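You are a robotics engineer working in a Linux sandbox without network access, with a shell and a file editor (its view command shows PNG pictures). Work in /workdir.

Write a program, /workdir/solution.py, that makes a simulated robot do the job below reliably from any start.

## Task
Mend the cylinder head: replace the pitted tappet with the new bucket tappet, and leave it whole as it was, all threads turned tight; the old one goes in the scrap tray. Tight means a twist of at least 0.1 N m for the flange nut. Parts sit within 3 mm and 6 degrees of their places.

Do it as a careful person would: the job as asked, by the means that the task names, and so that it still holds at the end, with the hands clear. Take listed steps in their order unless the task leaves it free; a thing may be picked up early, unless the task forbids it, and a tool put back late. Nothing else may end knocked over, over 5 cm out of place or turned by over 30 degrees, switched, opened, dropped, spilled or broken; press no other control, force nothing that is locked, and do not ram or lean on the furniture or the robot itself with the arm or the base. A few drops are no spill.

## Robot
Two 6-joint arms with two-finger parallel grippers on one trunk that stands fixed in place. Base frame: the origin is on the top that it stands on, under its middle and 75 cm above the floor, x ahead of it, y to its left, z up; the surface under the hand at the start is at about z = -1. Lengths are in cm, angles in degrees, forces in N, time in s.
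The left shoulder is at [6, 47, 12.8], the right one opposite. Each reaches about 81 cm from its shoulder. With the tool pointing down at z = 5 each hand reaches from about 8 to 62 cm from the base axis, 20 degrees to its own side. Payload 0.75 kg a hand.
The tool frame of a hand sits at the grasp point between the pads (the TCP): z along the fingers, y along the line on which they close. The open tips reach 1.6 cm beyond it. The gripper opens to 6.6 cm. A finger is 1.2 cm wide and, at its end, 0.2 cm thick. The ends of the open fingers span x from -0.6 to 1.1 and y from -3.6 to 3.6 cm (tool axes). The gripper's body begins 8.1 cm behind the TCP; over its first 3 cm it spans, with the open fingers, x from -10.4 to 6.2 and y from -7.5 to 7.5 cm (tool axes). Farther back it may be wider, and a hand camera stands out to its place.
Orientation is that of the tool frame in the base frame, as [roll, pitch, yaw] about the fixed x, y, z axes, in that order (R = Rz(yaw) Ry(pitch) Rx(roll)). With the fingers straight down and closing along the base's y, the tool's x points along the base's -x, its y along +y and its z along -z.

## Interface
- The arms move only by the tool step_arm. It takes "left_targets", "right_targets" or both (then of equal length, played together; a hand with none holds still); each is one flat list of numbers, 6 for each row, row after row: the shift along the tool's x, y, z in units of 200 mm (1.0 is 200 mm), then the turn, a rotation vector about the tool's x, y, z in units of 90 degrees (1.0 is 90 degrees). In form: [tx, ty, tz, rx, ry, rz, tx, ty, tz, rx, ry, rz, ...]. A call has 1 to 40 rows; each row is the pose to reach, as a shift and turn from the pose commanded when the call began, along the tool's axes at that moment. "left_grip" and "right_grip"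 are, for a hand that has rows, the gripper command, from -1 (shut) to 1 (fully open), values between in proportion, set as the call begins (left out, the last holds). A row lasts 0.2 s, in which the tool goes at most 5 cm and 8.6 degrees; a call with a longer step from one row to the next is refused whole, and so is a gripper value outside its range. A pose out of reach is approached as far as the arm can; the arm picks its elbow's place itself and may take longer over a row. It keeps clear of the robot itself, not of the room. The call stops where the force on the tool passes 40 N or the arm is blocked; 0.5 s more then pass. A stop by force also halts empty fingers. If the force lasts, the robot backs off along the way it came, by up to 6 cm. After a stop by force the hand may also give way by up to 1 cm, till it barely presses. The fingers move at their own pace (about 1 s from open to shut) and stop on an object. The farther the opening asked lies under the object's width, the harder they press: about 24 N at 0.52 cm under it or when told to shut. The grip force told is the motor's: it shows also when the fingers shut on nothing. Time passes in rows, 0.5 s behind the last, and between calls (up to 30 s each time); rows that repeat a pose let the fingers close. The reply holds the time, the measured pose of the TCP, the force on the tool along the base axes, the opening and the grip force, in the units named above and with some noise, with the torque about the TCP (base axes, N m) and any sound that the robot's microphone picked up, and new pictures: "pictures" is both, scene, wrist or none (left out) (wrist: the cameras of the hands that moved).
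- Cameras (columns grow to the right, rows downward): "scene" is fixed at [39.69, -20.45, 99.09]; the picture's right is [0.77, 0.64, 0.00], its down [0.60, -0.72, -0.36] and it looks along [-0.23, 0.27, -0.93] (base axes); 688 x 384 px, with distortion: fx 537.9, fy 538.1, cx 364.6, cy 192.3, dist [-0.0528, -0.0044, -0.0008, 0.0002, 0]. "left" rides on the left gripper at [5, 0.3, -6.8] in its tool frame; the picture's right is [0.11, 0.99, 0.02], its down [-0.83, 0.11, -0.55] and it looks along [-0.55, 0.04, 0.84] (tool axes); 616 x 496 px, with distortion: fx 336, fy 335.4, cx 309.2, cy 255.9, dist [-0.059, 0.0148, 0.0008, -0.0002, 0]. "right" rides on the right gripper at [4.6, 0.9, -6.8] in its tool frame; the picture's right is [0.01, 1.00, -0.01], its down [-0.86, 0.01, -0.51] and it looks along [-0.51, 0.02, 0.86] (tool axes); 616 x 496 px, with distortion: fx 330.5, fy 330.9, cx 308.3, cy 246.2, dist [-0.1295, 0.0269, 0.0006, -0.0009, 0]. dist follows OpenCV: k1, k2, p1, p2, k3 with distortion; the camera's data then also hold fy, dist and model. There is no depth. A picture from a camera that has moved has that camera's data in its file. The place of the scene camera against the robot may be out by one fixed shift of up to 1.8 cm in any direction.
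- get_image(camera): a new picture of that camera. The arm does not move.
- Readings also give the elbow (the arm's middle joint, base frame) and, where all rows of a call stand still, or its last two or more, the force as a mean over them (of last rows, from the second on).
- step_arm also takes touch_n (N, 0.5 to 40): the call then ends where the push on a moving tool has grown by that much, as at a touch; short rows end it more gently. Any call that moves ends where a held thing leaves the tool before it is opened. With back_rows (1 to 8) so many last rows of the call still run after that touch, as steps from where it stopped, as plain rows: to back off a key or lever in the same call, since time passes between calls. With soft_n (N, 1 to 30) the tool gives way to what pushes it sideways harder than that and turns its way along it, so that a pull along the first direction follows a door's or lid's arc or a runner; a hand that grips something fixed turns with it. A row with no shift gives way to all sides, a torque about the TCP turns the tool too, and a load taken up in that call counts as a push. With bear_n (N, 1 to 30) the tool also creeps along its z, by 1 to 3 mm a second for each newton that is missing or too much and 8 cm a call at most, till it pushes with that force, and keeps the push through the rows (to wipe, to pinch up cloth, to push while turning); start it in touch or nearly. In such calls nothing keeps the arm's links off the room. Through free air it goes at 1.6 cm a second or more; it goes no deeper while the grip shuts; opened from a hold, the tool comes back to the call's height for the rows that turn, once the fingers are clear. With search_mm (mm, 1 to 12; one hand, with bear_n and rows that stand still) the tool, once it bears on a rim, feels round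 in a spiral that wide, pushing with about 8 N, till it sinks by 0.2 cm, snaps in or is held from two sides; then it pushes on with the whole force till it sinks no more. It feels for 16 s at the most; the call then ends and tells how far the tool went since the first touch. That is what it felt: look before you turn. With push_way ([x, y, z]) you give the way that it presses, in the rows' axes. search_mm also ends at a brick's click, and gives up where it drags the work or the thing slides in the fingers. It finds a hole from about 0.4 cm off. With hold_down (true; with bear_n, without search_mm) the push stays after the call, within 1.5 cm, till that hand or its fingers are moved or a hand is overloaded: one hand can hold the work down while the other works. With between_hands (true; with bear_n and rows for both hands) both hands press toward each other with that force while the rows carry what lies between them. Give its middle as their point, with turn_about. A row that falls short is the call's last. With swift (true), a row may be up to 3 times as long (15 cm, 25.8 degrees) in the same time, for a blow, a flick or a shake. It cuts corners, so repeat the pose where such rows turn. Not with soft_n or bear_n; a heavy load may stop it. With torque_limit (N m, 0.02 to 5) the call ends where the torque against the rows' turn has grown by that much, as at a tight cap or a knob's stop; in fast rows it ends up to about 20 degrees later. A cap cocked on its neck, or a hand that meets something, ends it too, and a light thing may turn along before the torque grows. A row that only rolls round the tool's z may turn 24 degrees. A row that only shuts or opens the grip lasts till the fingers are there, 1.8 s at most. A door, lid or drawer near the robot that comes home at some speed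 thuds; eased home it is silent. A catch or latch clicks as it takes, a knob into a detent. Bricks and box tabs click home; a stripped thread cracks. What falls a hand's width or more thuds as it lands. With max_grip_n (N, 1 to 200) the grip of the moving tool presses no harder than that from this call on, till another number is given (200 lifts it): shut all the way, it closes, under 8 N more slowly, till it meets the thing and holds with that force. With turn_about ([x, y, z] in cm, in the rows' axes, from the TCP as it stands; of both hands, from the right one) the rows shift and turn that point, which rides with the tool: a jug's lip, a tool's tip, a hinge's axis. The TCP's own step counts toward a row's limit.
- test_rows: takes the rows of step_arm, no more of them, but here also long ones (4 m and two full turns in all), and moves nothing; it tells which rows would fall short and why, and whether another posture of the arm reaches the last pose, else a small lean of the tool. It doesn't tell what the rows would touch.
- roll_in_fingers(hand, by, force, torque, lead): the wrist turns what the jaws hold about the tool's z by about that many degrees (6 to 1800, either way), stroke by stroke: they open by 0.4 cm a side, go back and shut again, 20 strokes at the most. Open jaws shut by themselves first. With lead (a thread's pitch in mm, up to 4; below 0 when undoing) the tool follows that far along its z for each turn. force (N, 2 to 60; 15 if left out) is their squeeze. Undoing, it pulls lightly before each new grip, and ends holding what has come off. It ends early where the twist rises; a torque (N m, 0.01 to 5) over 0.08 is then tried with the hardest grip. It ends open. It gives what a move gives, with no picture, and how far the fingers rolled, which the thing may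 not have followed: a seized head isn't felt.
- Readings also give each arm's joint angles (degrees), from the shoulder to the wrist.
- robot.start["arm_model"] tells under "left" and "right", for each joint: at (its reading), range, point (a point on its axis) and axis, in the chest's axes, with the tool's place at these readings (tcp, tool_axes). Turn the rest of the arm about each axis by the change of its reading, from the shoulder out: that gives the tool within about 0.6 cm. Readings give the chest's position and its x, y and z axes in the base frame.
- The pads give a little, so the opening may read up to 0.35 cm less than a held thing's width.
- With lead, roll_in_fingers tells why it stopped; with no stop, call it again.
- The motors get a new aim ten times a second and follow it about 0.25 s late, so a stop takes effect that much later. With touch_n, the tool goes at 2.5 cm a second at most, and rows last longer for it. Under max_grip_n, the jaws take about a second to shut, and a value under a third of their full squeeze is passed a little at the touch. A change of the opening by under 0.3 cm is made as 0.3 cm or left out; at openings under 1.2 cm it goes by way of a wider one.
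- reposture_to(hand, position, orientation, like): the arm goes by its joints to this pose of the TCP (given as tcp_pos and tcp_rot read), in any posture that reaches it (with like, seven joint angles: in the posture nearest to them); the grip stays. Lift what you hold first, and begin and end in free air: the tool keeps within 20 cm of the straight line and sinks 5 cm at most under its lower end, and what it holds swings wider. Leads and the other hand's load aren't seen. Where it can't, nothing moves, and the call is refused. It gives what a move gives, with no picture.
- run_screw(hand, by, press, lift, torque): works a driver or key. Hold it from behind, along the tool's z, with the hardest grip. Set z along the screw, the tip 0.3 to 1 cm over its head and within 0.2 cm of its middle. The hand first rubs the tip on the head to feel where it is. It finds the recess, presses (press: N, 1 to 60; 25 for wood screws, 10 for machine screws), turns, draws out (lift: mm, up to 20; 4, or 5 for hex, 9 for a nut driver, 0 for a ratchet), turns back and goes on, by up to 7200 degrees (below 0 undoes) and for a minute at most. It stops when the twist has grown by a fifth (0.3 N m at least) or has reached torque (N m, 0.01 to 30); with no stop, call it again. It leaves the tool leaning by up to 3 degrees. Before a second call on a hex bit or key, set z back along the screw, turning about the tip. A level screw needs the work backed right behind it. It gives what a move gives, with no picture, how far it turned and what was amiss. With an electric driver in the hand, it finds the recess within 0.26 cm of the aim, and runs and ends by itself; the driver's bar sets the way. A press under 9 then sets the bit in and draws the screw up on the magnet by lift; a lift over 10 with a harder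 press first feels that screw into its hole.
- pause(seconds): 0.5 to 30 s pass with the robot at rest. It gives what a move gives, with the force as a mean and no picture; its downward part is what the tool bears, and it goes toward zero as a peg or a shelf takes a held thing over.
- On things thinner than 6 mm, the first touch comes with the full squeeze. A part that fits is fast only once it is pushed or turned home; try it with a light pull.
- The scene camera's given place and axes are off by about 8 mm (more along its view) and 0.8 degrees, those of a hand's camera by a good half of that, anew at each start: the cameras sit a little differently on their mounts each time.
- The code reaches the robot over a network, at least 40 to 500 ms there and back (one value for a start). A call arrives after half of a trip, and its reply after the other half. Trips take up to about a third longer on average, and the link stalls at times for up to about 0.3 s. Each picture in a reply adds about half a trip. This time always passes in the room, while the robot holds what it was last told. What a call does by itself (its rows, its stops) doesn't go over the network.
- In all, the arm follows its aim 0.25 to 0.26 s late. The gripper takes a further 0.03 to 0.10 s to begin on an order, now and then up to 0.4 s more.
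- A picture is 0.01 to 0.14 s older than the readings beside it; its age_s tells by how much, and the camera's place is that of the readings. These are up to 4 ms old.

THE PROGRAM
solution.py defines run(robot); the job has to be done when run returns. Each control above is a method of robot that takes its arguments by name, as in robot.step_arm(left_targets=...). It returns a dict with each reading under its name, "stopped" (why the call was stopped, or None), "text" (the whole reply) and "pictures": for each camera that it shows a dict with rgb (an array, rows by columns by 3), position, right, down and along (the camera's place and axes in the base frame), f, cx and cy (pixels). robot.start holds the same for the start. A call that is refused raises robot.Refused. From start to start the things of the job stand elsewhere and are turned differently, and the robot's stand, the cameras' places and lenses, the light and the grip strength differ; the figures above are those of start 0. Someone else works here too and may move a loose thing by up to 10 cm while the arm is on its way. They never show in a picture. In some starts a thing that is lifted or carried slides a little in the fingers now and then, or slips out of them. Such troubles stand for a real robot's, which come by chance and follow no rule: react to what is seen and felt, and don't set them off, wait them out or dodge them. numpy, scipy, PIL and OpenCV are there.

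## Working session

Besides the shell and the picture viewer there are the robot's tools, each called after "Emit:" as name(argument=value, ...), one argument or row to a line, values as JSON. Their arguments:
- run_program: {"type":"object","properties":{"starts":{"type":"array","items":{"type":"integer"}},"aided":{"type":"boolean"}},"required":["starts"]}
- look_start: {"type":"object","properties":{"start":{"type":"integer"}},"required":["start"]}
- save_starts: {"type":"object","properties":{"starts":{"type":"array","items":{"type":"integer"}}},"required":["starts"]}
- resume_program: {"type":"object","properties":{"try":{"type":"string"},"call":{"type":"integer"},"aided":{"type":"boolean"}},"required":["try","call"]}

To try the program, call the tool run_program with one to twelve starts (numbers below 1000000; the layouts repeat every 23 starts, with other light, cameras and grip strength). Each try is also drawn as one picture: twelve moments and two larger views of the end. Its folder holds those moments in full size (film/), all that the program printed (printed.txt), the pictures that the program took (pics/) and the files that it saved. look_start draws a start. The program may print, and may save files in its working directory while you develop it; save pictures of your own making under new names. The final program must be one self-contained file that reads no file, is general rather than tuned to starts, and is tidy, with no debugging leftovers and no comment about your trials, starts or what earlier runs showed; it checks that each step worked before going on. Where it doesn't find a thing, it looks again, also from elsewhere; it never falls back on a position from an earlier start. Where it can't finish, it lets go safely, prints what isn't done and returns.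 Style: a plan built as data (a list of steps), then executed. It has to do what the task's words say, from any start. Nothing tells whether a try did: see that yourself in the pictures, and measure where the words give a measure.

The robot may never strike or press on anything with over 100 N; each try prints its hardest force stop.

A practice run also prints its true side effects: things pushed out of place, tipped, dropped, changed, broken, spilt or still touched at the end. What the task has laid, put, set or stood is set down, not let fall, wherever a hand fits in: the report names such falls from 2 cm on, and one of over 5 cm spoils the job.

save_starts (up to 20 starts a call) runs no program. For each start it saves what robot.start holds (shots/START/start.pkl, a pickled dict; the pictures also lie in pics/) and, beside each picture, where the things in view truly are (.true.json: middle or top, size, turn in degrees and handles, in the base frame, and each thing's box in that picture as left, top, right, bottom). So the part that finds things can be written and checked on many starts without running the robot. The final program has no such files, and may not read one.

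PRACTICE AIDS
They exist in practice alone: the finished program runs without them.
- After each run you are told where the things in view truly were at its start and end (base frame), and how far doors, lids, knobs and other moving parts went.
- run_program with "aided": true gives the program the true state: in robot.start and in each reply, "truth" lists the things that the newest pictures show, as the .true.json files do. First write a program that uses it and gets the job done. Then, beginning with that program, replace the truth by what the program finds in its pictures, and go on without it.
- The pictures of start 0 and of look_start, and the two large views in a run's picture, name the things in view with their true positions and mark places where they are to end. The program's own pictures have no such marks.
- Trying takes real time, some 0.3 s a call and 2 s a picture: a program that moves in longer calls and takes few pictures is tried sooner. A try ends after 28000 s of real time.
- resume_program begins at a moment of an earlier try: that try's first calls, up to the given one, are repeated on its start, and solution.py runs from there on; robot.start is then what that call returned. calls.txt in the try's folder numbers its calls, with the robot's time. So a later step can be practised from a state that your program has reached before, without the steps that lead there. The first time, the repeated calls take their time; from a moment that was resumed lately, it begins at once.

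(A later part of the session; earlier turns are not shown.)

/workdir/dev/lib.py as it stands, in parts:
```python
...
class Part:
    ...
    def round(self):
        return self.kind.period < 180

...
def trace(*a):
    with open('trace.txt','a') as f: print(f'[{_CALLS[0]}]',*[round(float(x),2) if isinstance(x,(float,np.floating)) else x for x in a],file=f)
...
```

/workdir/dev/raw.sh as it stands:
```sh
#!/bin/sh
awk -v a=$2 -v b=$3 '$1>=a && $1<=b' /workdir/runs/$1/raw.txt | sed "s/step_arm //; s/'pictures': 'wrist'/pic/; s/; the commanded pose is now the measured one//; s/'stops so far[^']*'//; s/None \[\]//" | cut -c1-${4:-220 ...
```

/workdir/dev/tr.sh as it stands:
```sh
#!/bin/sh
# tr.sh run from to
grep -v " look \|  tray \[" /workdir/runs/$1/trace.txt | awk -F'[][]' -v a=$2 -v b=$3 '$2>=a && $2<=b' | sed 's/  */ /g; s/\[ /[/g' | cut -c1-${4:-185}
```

```bash
cd /workdir && cat > dev/slides.py <<'E'
import re,sys,glob,numpy as np
for d in sorted(glob.glob(f'/workdir/runs/{sys.argv[1]}_start*'),key=lambda s:int(s.split('start')[1])):
    out=[];sh=[]
    for l in open(d+'/trace.txt'):
        m=re.match(r'\[(\d+)\]\s+hold (.*?) (home|at) .*?(?:ttilt (\d+))? score (\S+) slid \[(.*?)\] \[(.*?)\]',l)
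        if not m: continue
        s=np.array(m[6].split(),float); r=np.array(m[7].split(),float)
        if m[2]=='camshaft': sh.append(f'{m[1]}:{r[0]:.0f},{r[1]:.0f}')
        elif np.abs(s).max()>.15 or np.abs(r).max()>4.5: out.append(f'{m[1]} {m[2][:6]} x{s[0]:.2f} z{s[2]:.2f} p{r[1]:.0f} tt{m[4]} s{m[5]}')
    print(d.split('_')[-1],'shaft',' '.join(sh[:11])); 
    if out: print('    ',' | '.join(out))
E
python3 dev/slides.py 021; dev/tr.sh 021_start0 276 292 170 | grep -v route
```

```text
start0 shaft 280:-0,-0 281:0,-1 282:-0,-0 330:0,-0 332:-2,22 333:-3,22
start1 shaft 293:1,0 294:-1,6 296:2,13 297:-0,0 339:-0,0 342:1,19 343:-0,-0 351:1,0 354:1,16 355:-1,3 363:-0,-0
start2 shaft 323:0,0 324:-1,-0 325:-1,18 326:-1,-0 383:-0,0 386:-1,-0 388:-1,0 392:0,1
     369 new ta x0.11 z-0.21 p-2 ttNone s0.85
start3 shaft 280:-0,0 281:-1,3 283:1,-0 319:0,0 322:0,0 324:0,0 329:-0,1
start4 shaft 277:1,0 278:-0,1 280:0,1 328:-1,0 331:0,-0 332:-1,0 336:-0,1
     312 new ta x0.13 z-0.17 p-10 tt9 s0.69
start5 shaft 259:-1,0 260:-1,3 261:1,1 299:0,0 301:-0,2 303:-0,1 307:-1,1
     126 nut 2 x0.07 z0.16 p0 tt1 s0.57
start6 shaft 280:-1,0 281:-1,0 282:1,0 322:1,0 324:-1,-0 328:-0,0 334:0,1
start7 shaft 275:0,0 276:0,-0 277:0,-0 334:-0,0 336:0,-0 338:0,-0 348:-0,1
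     304 new ta x0.10 z-0.17 p-1 tt0 s0.71
start8 shaft 264:0,-0 265:0,-0 266:0,-0 307:-1,0 309:0,0 312:0,-0 317:-0,4 318:0,0 322:-4,2
start9 shaft 249:0,1 250:-0,6 251:1,9 252:0,-0 293:-1,0 295:0,0 297:-0,0 302:0,1
     284 new ta x0.04 z-0.18 p-1 tt0 s0.72
start10 shaft 245:1,-0 246:-0,3 248:-2,-0 288:-1,0 291:-1,1 293:-1,0 299:-1,1
     125 nut 2 x-0.05 z0.40 p3 ttNone s0.51
start11 shaft 265:-1,0 266:0,-0 267:-0,-0 307:-1,-0 309:-0,-1 310:-0,-0 315:0,1
     587 nut 4 x-0.10 z-0.05 p5 tt4 s0.61
[276] sight second bearing cap at [-2.03 -28.78 -0.11] tilt 0.0 ERR [-0.06 0.22 -0.09] 0 ttilt 0 score 0.81 moved [0.01 0.01 0.1 ]
[276] STEP take the camshaft off and lay it aside
[276] take_out camshaft right cost 0.0 yaw 92.0 lean 0.0
[280] hold camshaft home [-0.09 -0.04 0.03] tilt 0.1 ERR [0.09 -0.01 0.02] -1 ttilt 1 score 0.67 slid [0.09 -0. -0.02] [-0.05 -0.06 0.11]
[281] hold camshaft home [-0.15 0.04 1.4 ] tilt 0.1 ERR [0.06 -0.04 0.04] 0 ttilt 0 score 0.72 slid [0. 0. -0.01] [0.23 -1.21 0.04]
[281] free_place camshaft [28. -9. 0.49] 106.94 room 2.08 cost 0.54
[282] hold camshaft at [28.41 -10.48 6.92] tilt 1.1 ERR [0.18 -0.08 -0.01] 0 ttilt 1 score 0.7 slid [-0. 0. 0.] [-0.18 -0.03 -0. ]
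[284] press [0.09 0.1 -0.03] [0.9 1.3 9.9] None
[286] sight camshaft at [28.28 -10.43 0.68] tilt 7.6 ERR [0.12 -0.07 0.03] -1 ttilt 7 score 0.67 moved [-0.23 -0.04 0.02]
[286] STEP find the pitted tappet
[287] rust [0. 0. 0. 0.43 0. 0. ]
[288] rust [0. 0. 0.04 0.44 0.06 0.07]
[288] STEP put the pitted tappet in the scrap tray
[288] take_out pitted tappet left cost 0.01 yaw -88.0 lean 0.0
```

```bash
cd /workdir/dev && cat > t5.py <<'E'
import pickle,numpy as np,glob
np.set_printoptions(precision=2,suppress=True)
for k in range(12):
    d=f'../runs/021_start{k}'; V=pickle.load(open(d+'/views.pkl','rb')); L={l[0]:l[3] for l in pickle.load(open(d+'/log.pkl','rb'))}
    s=[l for l in open(d+'/trace.txt') if 'head [' in l][0].split(']')[2].split()[1]
    ep=[];last=-99
    for c,side,pose,tool,op,eye,load,ih,parts in V:
        if load=='camshaft':
            if last<0: ep.append([])
            h=np.linalg.inv(ih); pad=h@[.33,0,.8,1]; tip=h@[.35,0,1.6,1]
            ep[-1].append((c,pad[0],tip[2],np.sign(h[0,0]),np.degrees(np.arcsin(h[0,2])),L[c][side+'_grasp_force'],op)); last=c
        else: last=-99
    for e in ep[:3]:
        a=e[1]; print(k,'s',s,'call',a[0],'padX %.2f tipZ %.2f dir %d lean %.0f F %.0f open %.2f'%a[1:],'-> lean',[round(x[4]) for x in e[2:]],'end padX %.2f tipZ %.2f'%e[-1][1:3])
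E
python3 t5.py
```

```text
0 s 0.98 call 281 padX -0.04 tipZ -1.17 dir -1 lean -0 F 24 open 2.00 -> lean [-1, -1] end padX -0.04 tipZ -1.18
0 s 0.98 call 332 padX 0.26 tipZ -0.47 dir 1 lean 24 F 24 open 2.05 -> lean [3, 3, -19] end padX 0.31 tipZ 0.18
1 s 1.0 call 294 padX -0.01 tipZ -0.95 dir 1 lean -0 F 28 open 2.13 -> lean [-6, -19, -19, -19] end padX 0.04 tipZ -0.69
1 s 1.0 call 342 padX -0.01 tipZ -0.95 dir 1 lean -0 F 28 open 2.09 -> lean [-19, -19] end padX -0.16 tipZ -0.56
1 s 1.0 call 354 padX 0.06 tipZ -0.86 dir 1 lean 0 F 28 open 2.09 -> lean [-16, -19] end padX 0.04 tipZ -0.66
2 s 0.95 call 324 padX -0.00 tipZ -0.88 dir 1 lean 0 F 33 open 1.98 -> lean [1, -17, -17, -17] end padX 0.07 tipZ -0.56
2 s 0.95 call 386 padX 0.03 tipZ -0.84 dir 1 lean -0 F 34 open 1.98 -> lean [0, 0] end padX 0.04 tipZ -0.82
3 s 1.02 call 281 padX -0.01 tipZ -0.97 dir 1 lean -0 F 33 open 2.15 -> lean [-3, -3] end padX 0.03 tipZ -0.91
3 s 1.02 call 322 padX -0.01 tipZ -0.96 dir 1 lean 0 F 32 open 2.15 -> lean [0, -1] end padX -0.02 tipZ -0.95
4 s 1.0 call 278 padX -0.02 tipZ -0.85 dir 1 lean -0 F 33 open 2.11 -> lean [-1, -2] end padX -0.01 tipZ -0.80
4 s 1.0 call 331 padX -0.06 tipZ -0.69 dir 1 lean -0 F 33 open 2.11 -> lean [0, 0] end padX -0.07 tipZ -0.70
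5 s 0.99 call 260 padX -0.02 tipZ -0.94 dir 1 lean -0 F 32 open 2.09 -> lean [-4, -4] end padX -0.03 tipZ -0.91
5 s 0.99 call 301 padX 0.04 tipZ -0.90 dir 1 lean 0 F 33 open 2.09 -> lean [-2, -3] end padX 0.03 tipZ -0.87
6 s 0.94 call 281 padX 0.02 tipZ -1.12 dir 1 lean 0 F 32 open 1.96 -> lean [0, 0] end padX 0.02 tipZ -1.12
6 s 0.94 call 324 padX 0.11 tipZ -0.96 dir 1 lean -1 F 32 open 1.98 -> lean [-1, -1] end padX 0.12 tipZ -0.95
7 s 0.96 call 276 padX -0.21 tipZ -1.08 dir -1 lean 0 F 33 open 1.99 -> lean [0, 0] end padX -0.21 tipZ -1.08
7 s 0.96 call 336 padX 0.06 tipZ -0.83 dir -1 lean -0 F 33 open 1.99 -> lean [0, 0] end padX 0.06 tipZ -0.82
8 s 1.03 call 265 padX 0.13 tipZ -0.87 dir -1 lean 0 F 29 open 2.15 -> lean [0, 0] end padX 0.12 tipZ -0.86
8 s 1.03 call 309 padX 0.05 tipZ -1.03 dir -1 lean 0 F 28 open 2.12 -> lean [0, 0, 5, 5] end padX 0.10 tipZ -1.22
9 s 0.98 call 250 padX 0.02 tipZ -0.79 dir 1 lean -1 F 33 open 2.06 -> lean [-7, -16, -16, -16] end padX 0.08 tipZ -0.60
9 s 0.98 call 295 padX -0.08 tipZ -0.69 dir 1 lean -0 F 33 open 2.04 -> lean [0, -1] end padX -0.10 tipZ -0.71
10 s 0.99 call 246 padX -0.02 tipZ -1.11 dir 1 lean 0 F 33 open 2.03 -> lean [-3, -2] end padX -0.02 tipZ -1.20
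10 s 0.99 call 291 padX -0.00 tipZ -0.81 dir 1 lean -0 F 33 open 2.08 -> lean [-1, -2] end padX -0.02 tipZ -0.78
11 s 0.95 call 266 padX -0.03 tipZ -0.70 dir -1 lean 1 F 32 open 2.00 -> lean [0, 0] end padX -0.02 tipZ -0.69
11 s 0.95 call 309 padX -0.08 tipZ -0.82 dir -1 lean -0 F 32 open 2.00 -> lean [-1, -1] end padX -0.09 tipZ -0.80
```

```bash
cd /workdir && dev/tr.sh 021_start0 325 326 | grep fetch; echo; dev/tr.sh 021_start5 353 369 170| grep -v route; dev/raw.sh 021_start5 362 367 170; echo; dev/tr.sh 021_start7 564 576 170; dev/raw.sh 021_start7 569 572 170
```

```text
[325] fetch camshaft right cost 1.43 yaw 106.87 lean 5.0
[325] fetch camshaft right cost 0.34 yaw -73.13 lean 24.0

[353] hold nut 1 at [4.05 16.96 0.31] tilt 2.0 ERR [-0.02 -0.03 0.17] 1 ttilt 0 score 0.59 slid [0.01 0. 0.01] [-1.81 0.75 0.62]
[355] hold nut 1 home [-0.15 -0.01 2.07] tilt 1.0 ERR [0.07 0.05 0.01] 0 ttilt 2 score 0.61 slid [-0.01 -0.01 0. ] [-0.54 0.14 0.4 ]
[356] hold nut 1 home [-0.07 0.05 1.3 ] tilt 0.8 ERR [0.11 -0.04 -0.02] 1 ttilt 2 score 0.58 slid [0.02 -0. -0.02] [-0.22 0.33 0.23]
[359] hover nut 1 [0.01 0.01 -0.02] 0.62
[360] press [0.1 -0.11 -0.07] [1.1 -11.6 15.7] None
[365] stroke False [-0.05 -0.04 0.08] rise 0.64 turned -119.44 open 0.0 T 0.01 
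[367] TROUBLE the fingers came off the nut 1
[367] STEP screw the nut 1 on
[368] gauge nut 1 home [0. -0.03 -0.25] tilt 0.3 ERR [-4.27 0.05 -3.95] 29 ttilt 92 score 0.22
[368] TROUBLE the nut 1 is not seen on its stud
[368] STEP screw the nut 1 on
[369] seated nut 1 home [0.22 0.26 -0.71] tilt 2.4 ERR [-2.84 -0.13 -4.72] -12 ttilt 92 score 0.26
362 left {'left_grip': -0.24} 1018.3 [13.07, 0.14, 15.73] [-177.4, 1.4, -116.7] [-1.1, 2.3, 2.8] [-0.03, -0.08, 0.0] 2.47 0.1 
363 left {} 1019.6 [13.27, 0.33, 15.73] [179.6, -0.1, -114.9] [-3.8, 15.7, -5.2] [-0.41, -0.16, 0.04] 2.47 0.1 
364 left {} 1020.9 [13.16, 0.32, 15.9] [179.6, -0.1, -115.1] [-2.7, 16.5, -5.8] [-0.43, 0.04, 0.07] 2.47 0.0 
365 left {'torque_limit': 0.13, 'left_grip': -1.0} 1023.6 [13.18, 0.24, 16.03] [-179.6, -0.1, 125.2] [-0.6, 5.2, 0.1] [0.01, 0.03, 0.01] 0.0 25.0 
366 left {'left_grip': -0.24} 1025.3 [13.18, 0.27, 16.03] [-179.6, -0.2, 124.8] [-1.1, 8.8, -1.4] [-0.01, 0.12, 0.0] 2.5 0.1 
367 left {pic} 1027.3 [13.18, 0.27, 19.6] [-179.7, -0.3, 124.7] [-1.5, 18.4, -8.0] [-0.38, 0.06, -0.04] 2.5 0.0 

[567] stroke True [0.09 -0.02 0. ] rise 0.27 turned -59.42 open 1.12 T 0.06 
[571] stroke False [-0.84 -0.25 -0.03] rise 0.23 turned -31.04 open 0.0 T -0.05 nd): the torque grew by the amount 
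[573] TROUBLE the fingers came off the nut 3
[573] STEP screw the nut 3 on
[573] route left [15.37 2.53 17.53] 67.26 cost 0.0 top 18.12 10
[574] gauge nut 3 home [0.03 0.03 -0.13] tilt 0.5 ERR [-0.04 0.07 0.17] -1 ttilt 0 score 0.7
569 left {} 1383.1 [16.22, 3.25, 14.17] [-179.9, 3.5, -111.7] [-2.5, 11.2, -1.6] [-0.08, -0.07, -0.06] 2.52 0.0 
570 left {} 1384.3 [15.85, 3.15, 14.17] [180.0, 3.4, -111.9] [-1.9, 10.1, -5.6] [-0.35, -0.19, -0.01] 2.52 0.0 
571 left {'torque_limit': 0.13, 'left_grip': -1.0} 1386.0 [15.16, 2.93, 14.28] [178.2, 2.3, -143.2] [-4.8, 0.0, -0.2] [0.26, 0.03, -0.05] 0.0 23.8 stopped in row 5 (left 
572 left {'left_grip': -0.24} 1387.6 [15.84, 3.17, 14.31] [178.2, 2.9, -141.7] [-0.7, 2.2, -0.4] [-0.07, 0.1, -0.01] 2.48 0.0 
```

```bash
cd /workdir; wc -l src/*.py dev/*.py; cat src/10_geometry.py src/20_view.py
```

```text
   124 src/10_geometry.py
   120 src/20_view.py
   237 src/30_arm.py
   135 src/40_head.py
   197 src/45_shapes.py
   155 src/50_bench.py
   161 src/60_job.py
   323 src/70_hands.py
   318 src/80_steps.py
    60 dev/ba0.py
    44 dev/cal0.py
    72 dev/cal1.py
   112 dev/core.py
    47 dev/data.py
    21 dev/draw.py
     4 dev/ed.py
    36 dev/exp1.py
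     8 dev/exp10.py
    22 dev/exp2.py
    17 dev/exp3.py
    17 dev/exp4.py
    28 dev/exp5.py
    43 dev/exp6.py
    11 dev/exp7.py
    66 dev/exp8.py
    24 dev/exp9.py
    27 dev/geo0.py
    86 dev/harness.py
    31 dev/kin0.py
    19 dev/kin1.py
    19 dev/kin2.py
    12 dev/kin3.py
    11 dev/kin4.py
  1856 dev/lib.py
    13 dev/mont.py
    16 dev/show.py
    11 dev/slides.py
    20 dev/survey.py
     8 dev/t1.py
    15 dev/t2.py
    23 dev/t3.py
     5 dev/t4.py
    14 dev/t5.py
   111 dev/vis.py
  4699 total
"""Replace the pitted tappet of a cylinder head.

The holes in the head's deck and the fingertips, both seen by the hand cameras, tell where the hands truly are.
Lengths are in cm, angles in degrees unless they are joint vectors (radians), poses are 4 x 4 matrices.
"""
from dataclasses import dataclass
from itertools import combinations, permutations, product

import cv2
import numpy as np
from numpy.linalg import inv, norm
from scipy import ndimage
from scipy.spatial.transform import Rotation


class Trouble(Exception):
    """A step did not have the effect it should have."""


FITTED, UNSEATED, HELD, LOOSE, LOST = "fitted", "unseated", "held", "loose", "lost"


# ---------------------------------------------------------------------------------------------------- geometry

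UP = np.array([0.0, 0.0, 1.0])
FLAT = np.array([1.0, 1.0, 0.0])


def rotation(vector):
    return cv2.Rodrigues(np.asarray(vector, float))[0]


def rotation_vector(matrix):
    return Rotation.from_matrix(matrix).as_rotvec()


def turn(axis, degrees):
    return rotation(np.eye(3)["xyz".index(axis)] * np.radians(degrees))


def frame(position=(0, 0, 0), axes=np.eye(3)):
    pose = np.eye(4)
    pose[:3, :3], pose[:3, 3] = axes, position
    return pose


def nudge(values):
    """The pose made of a shift and a rotation vector in degrees."""
    return frame(values[:3], rotation(np.radians(values[3:])))


def shifted(pose, shift):
    return frame(pose[:3, 3] + shift, pose[:3, :3])


def down(yaw=0.0, lean=0.0):
    """Tool axes with the fingers down; a positive lean brings the camera over the fingertips."""
    return turn("z", yaw) @ np.diag([-1.0, 1.0, -1.0]) @ turn("y", lean)


def carry(pose, points):
    return np.asarray(points, float) @ pose[:3, :3].T + pose[:3, 3]


def unit(vectors):
    return vectors / (norm(vectors, axis=-1, keepdims=True) + 1e-12)


def wrap(degrees, period=360.0):
    return (degrees + period / 2) % period - period / 2


def bearing(vector):
    return np.degrees(np.arctan2(vector[1], vector[0]))


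def yaw_of(pose):
    return wrap(bearing(pose[:3, 1]) - 90)


def between(a, b):
    """The angle between unit vectors."""
    return np.degrees(np.arccos(np.clip((a * b).sum(axis=-1), -1, 1)))


def askew(a, b):
    return np.degrees(norm(rotation_vector(a[:3, :3] @ b[:3, :3].T)))


def straight(start, goal, pace=3.0):
    """Poses in even steps on the straight way to a goal."""
    shift, twist = goal[:3, 3] - start[:3, 3], rotation_vector(goal[:3, :3] @ start[:3, :3].T)
    count = int(max(norm(shift) / pace, askew(start, goal) / 6)) + 1
    return [frame(start[:3, 3] + part * shift, rotation(part * twist) @ start[:3, :3])
            for part in np.linspace(0, 1, count + 1)[1:]]


def circle(count):
    angles = np.arange(count) * 2 * np.pi / count
    return np.c_[np.cos(angles), np.sin(angles), np.zeros(count)]


def grid(*ranges):
    return np.stack(np.meshgrid(*ranges, indexing="ij"), axis=-1).astype(float)


def adjust(residuals, spread, start=None, rounds=6):
    """Robust Gauss-Newton fit. Residuals are in units of their noise; each value has a zero-mean prior."""
    spread = np.asarray(spread, float)
    values = np.zeros(len(spread)) if start is None else np.array(start, float)
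    for _ in range(rounds):
        errors = residuals(values)
        slopes = np.array([(residuals(values + step) - errors) / 1e-4 for step in 1e-4 * np.eye(len(values))])
        weight = np.ones(len(errors))
        for _ in range(8):
            normal = (slopes * weight) @ slopes.T + np.diag(spread ** -2)
            change = -np.linalg.solve(normal, slopes @ (weight * errors) + values / spread ** 2)
            weight = 1 / (1 + ((errors + change @ slopes) / 2) ** 2)
        values = values + change
        if np.abs(change).max() < 2e-3:
            break
    return values


# ---------------------------------------------------------------------------------------------------- pictures

class View:
    """A picture with the pose of its camera."""

    def __init__(self, picture):
        self.colour = cv2.GaussianBlur(picture["rgb"].astype(np.float32), (0, 0), 0.7)
        self.grey = self.colour.mean(axis=2)
        self.focal = np.array([picture["f"], picture.get("fy", picture["f"])])
        self.centre = np.array([picture["cx"], picture["cy"]])
        self.lens = np.array(picture.get("dist", np.zeros(5)), float)
        axes = Rotation.from_matrix(np.c_[picture["right"], picture["down"], picture["along"]]).as_matrix()
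        self.pose = frame(picture["position"], axes)
        self.covered = np.zeros(self.grey.shape, np.uint8)
        self.arm = self.joints = self.tool = self.opening = self.head = None

    def project(self, points, pose=None):
        pose = self.pose if pose is None else pose
        local = (np.asarray(points, float) - pose[:3, 3]) @ pose[:3, :3]
        x, y = np.moveaxis(local[..., :2] / np.maximum(local[..., 2:], 0.01), -1, 0)
        r2 = np.minimum(x * x + y * y, 2.5)
        k1, k2, p1, p2, k3 = self.lens
        gain = 1 + r2 * (k1 + r2 * (k2 + r2 * k3)) + 2 * p1 * y + 2 * p2 * x
        bent = np.stack([x * gain + p2 * r2, y * gain + p1 * r2], axis=-1)
        return np.where((r2 < 2.5)[..., None], bent * self.focal + self.centre, -999.0)

    def rays(self, pixels):
        pixels = np.asarray(pixels, float)
        matrix = np.array([[self.focal[0], 0, self.centre[0]], [0, self.focal[1], self.centre[1]], [0, 0, 1]])
        flat = cv2.undistortPointsIter(pixels.reshape(-1, 1, 2), matrix, self.lens, None, None,
                                       (cv2.TERM_CRITERIA_COUNT, 20, 0))[:, 0]
        return (np.c_[flat, np.ones(len(flat))] @ self.pose[:3, :3].T).reshape(pixels.shape[:-1] + (3,))

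    def on_level(self, pixels, height):
        rays = self.rays(pixels)
        return self.pose[:3, 3] + rays * (height - self.pose[2, 3]) / np.minimum(rays[..., 2:], -1e-3)

    def holds(self, pixels, margin=2):
        return ((pixels >= margin) & (pixels <= np.array(self.grey.shape[::-1]) - 1 - margin)).all(axis=-1)

    def sample(self, pixels, image=None):
        image = self.grey if image is None else image
        flat = np.asarray(pixels, np.float32).reshape(-1, 2)
        sheet = np.resize(flat, (len(flat) // 1024 + 1, 1024, 2))
        values = cv2.remap(image, sheet, None, cv2.INTER_LINEAR, borderMode=cv2.BORDER_REPLICATE)
        return values.reshape(-1, *image.shape[2:])[:len(flat)].reshape(pixels.shape[:-1] + image.shape[2:])

    def outline(self, points, tangents, pose=None):
        """Pixels of edge points and their normals, which point outward for an outline that runs anticlockwise."""
        pixels = self.project(points, pose)
        along = unit(self.project(points + 0.01 * tangents, pose) - pixels)
        return pixels, along[..., ::-1] * [-1, 1]

    def edges(self, pixels, normals, reach, sign=0):
        """The strongest edge along each normal (sign 1: lighter outside, 0: any change of colour), and its strength."""
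        steps = np.arange(-reach - 1, reach + 1.01, 0.5)
        lines = pixels[:, None] + steps[:, None] * normals[:, None]
        along = normals[:, None, ::-1] * [1, -1]
        profile = self.sample(np.array([lines - along, lines, lines + along]), self.colour).mean(axis=0)
        slope = profile[:, 2:] - profile[:, :-2]
        slope = sign * slope.mean(axis=2) if sign else np.sqrt((slope ** 2).mean(axis=2))
        best = slope[:, 1:-1].argmax(axis=1) + 1
        before, peak, after = (slope[np.arange(len(best)), best + k] for k in (-1, 0, 1))
        bend = np.minimum(before - 2 * peak + after, -1e-6)
        offset = steps[best + 1] + np.clip(0.25 * (before - after) / bend, -0.5, 0.5)
        return pixels + offset[:, None] * normals, np.where((peak >= before) & (peak >= after), peak, 0.0)

    def edge_maps(self, slack):
        """For each of 12 directions, how clearly an edge with that normal passes within slack pixels."""
        light = np.log(self.colour + 25)
        slopes = cv2.Sobel(light, -1, 1, 0) + 1j * cv2.Sobel(light, -1, 0, 1)
        squared = (slopes ** 2).mean(axis=2)
        power, angle = np.abs(squared), np.angle(squared)
        clarity = power / (0.05 + 0.7 * power + 0.3 * cv2.dilate(power, np.ones((3, 3))))
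        spread = cv2.getStructuringElement(cv2.MORPH_ELLIPSE, (2 * slack + 1,) * 2)
        return np.array([cv2.dilate(clarity * np.maximum(0, 3 * np.cos(angle - k * np.pi / 6) - 2), spread)
                         for k in range(12)])

    def shows(self, pixels):
        """Whether pixels lie in the picture and clear of the hand."""
        return self.holds(pixels) & (self.sample(pixels, self.covered) == 0)


def dark_discs(view, height, radius):
    """Pixels of the centres of all whole dark discs of about that radius on a level."""
    ground = cv2.morphologyEx(view.grey, cv2.MORPH_CLOSE, np.ones((61, 61), np.uint8))
    dark = (view.grey < 0.55 * ground).astype(np.uint8)
    ring, found = circle(24), []
    for contour in cv2.findContours(dark, cv2.RETR_LIST, cv2.CHAIN_APPROX_NONE)[0]:
        if not 12 <= len(contour) <= 250:
            continue
        rim = view.on_level(contour[:, 0], height)
        centre = (rim.max(axis=0) + rim.min(axis=0)) / 2
        spokes = norm(rim - centre, axis=1)
        size = spokes.mean()
        if not 0.6 * radius < size < 1.3 * radius or spokes.std() > 0.2 * radius:
            continue
        for reach in (3, 2):
            pixels, normals = view.outline(centre + size * ring, np.cross(UP, ring))
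            spokes = norm(view.on_level(view.edges(pixels, normals, reach, 1)[0], height) - centre, axis=1)
            fit = np.linalg.lstsq(ring + UP, spokes, rcond=None)[0]
            centre, size = centre + fit * [1, 1, 0], fit[2]
        rough = np.abs(spokes - (ring + UP) @ fit).max() / size
        inside = view.sample(view.project(centre + 0.45 * size * ring)).max()
        outside = np.percentile(view.sample(view.project(centre + 1.4 * size * ring)), 30)
        if view.holds(pixels).all() and rough < 0.09 and abs(size / radius - 1) < 0.2 and inside < 0.6 * outside:
            found.append(view.project(centre))
    return np.array(found).reshape(-1, 2)


def polyline(corners, spacing, trim=0.12):
    """Points and tangents along straight edges, kept off the corners."""
    points, tangents = [], []
    for a, b in zip(corners[:-1], corners[1:]):
        parts = np.linspace(trim, 1 - trim, max(3, round(norm(b - a) / spacing)))
        points.append(a + parts[:, None] * (b - a))
        tangents.append(np.tile(unit(b - a), (len(parts), 1)))
    return np.vstack(points), np.vstack(tangents)
```

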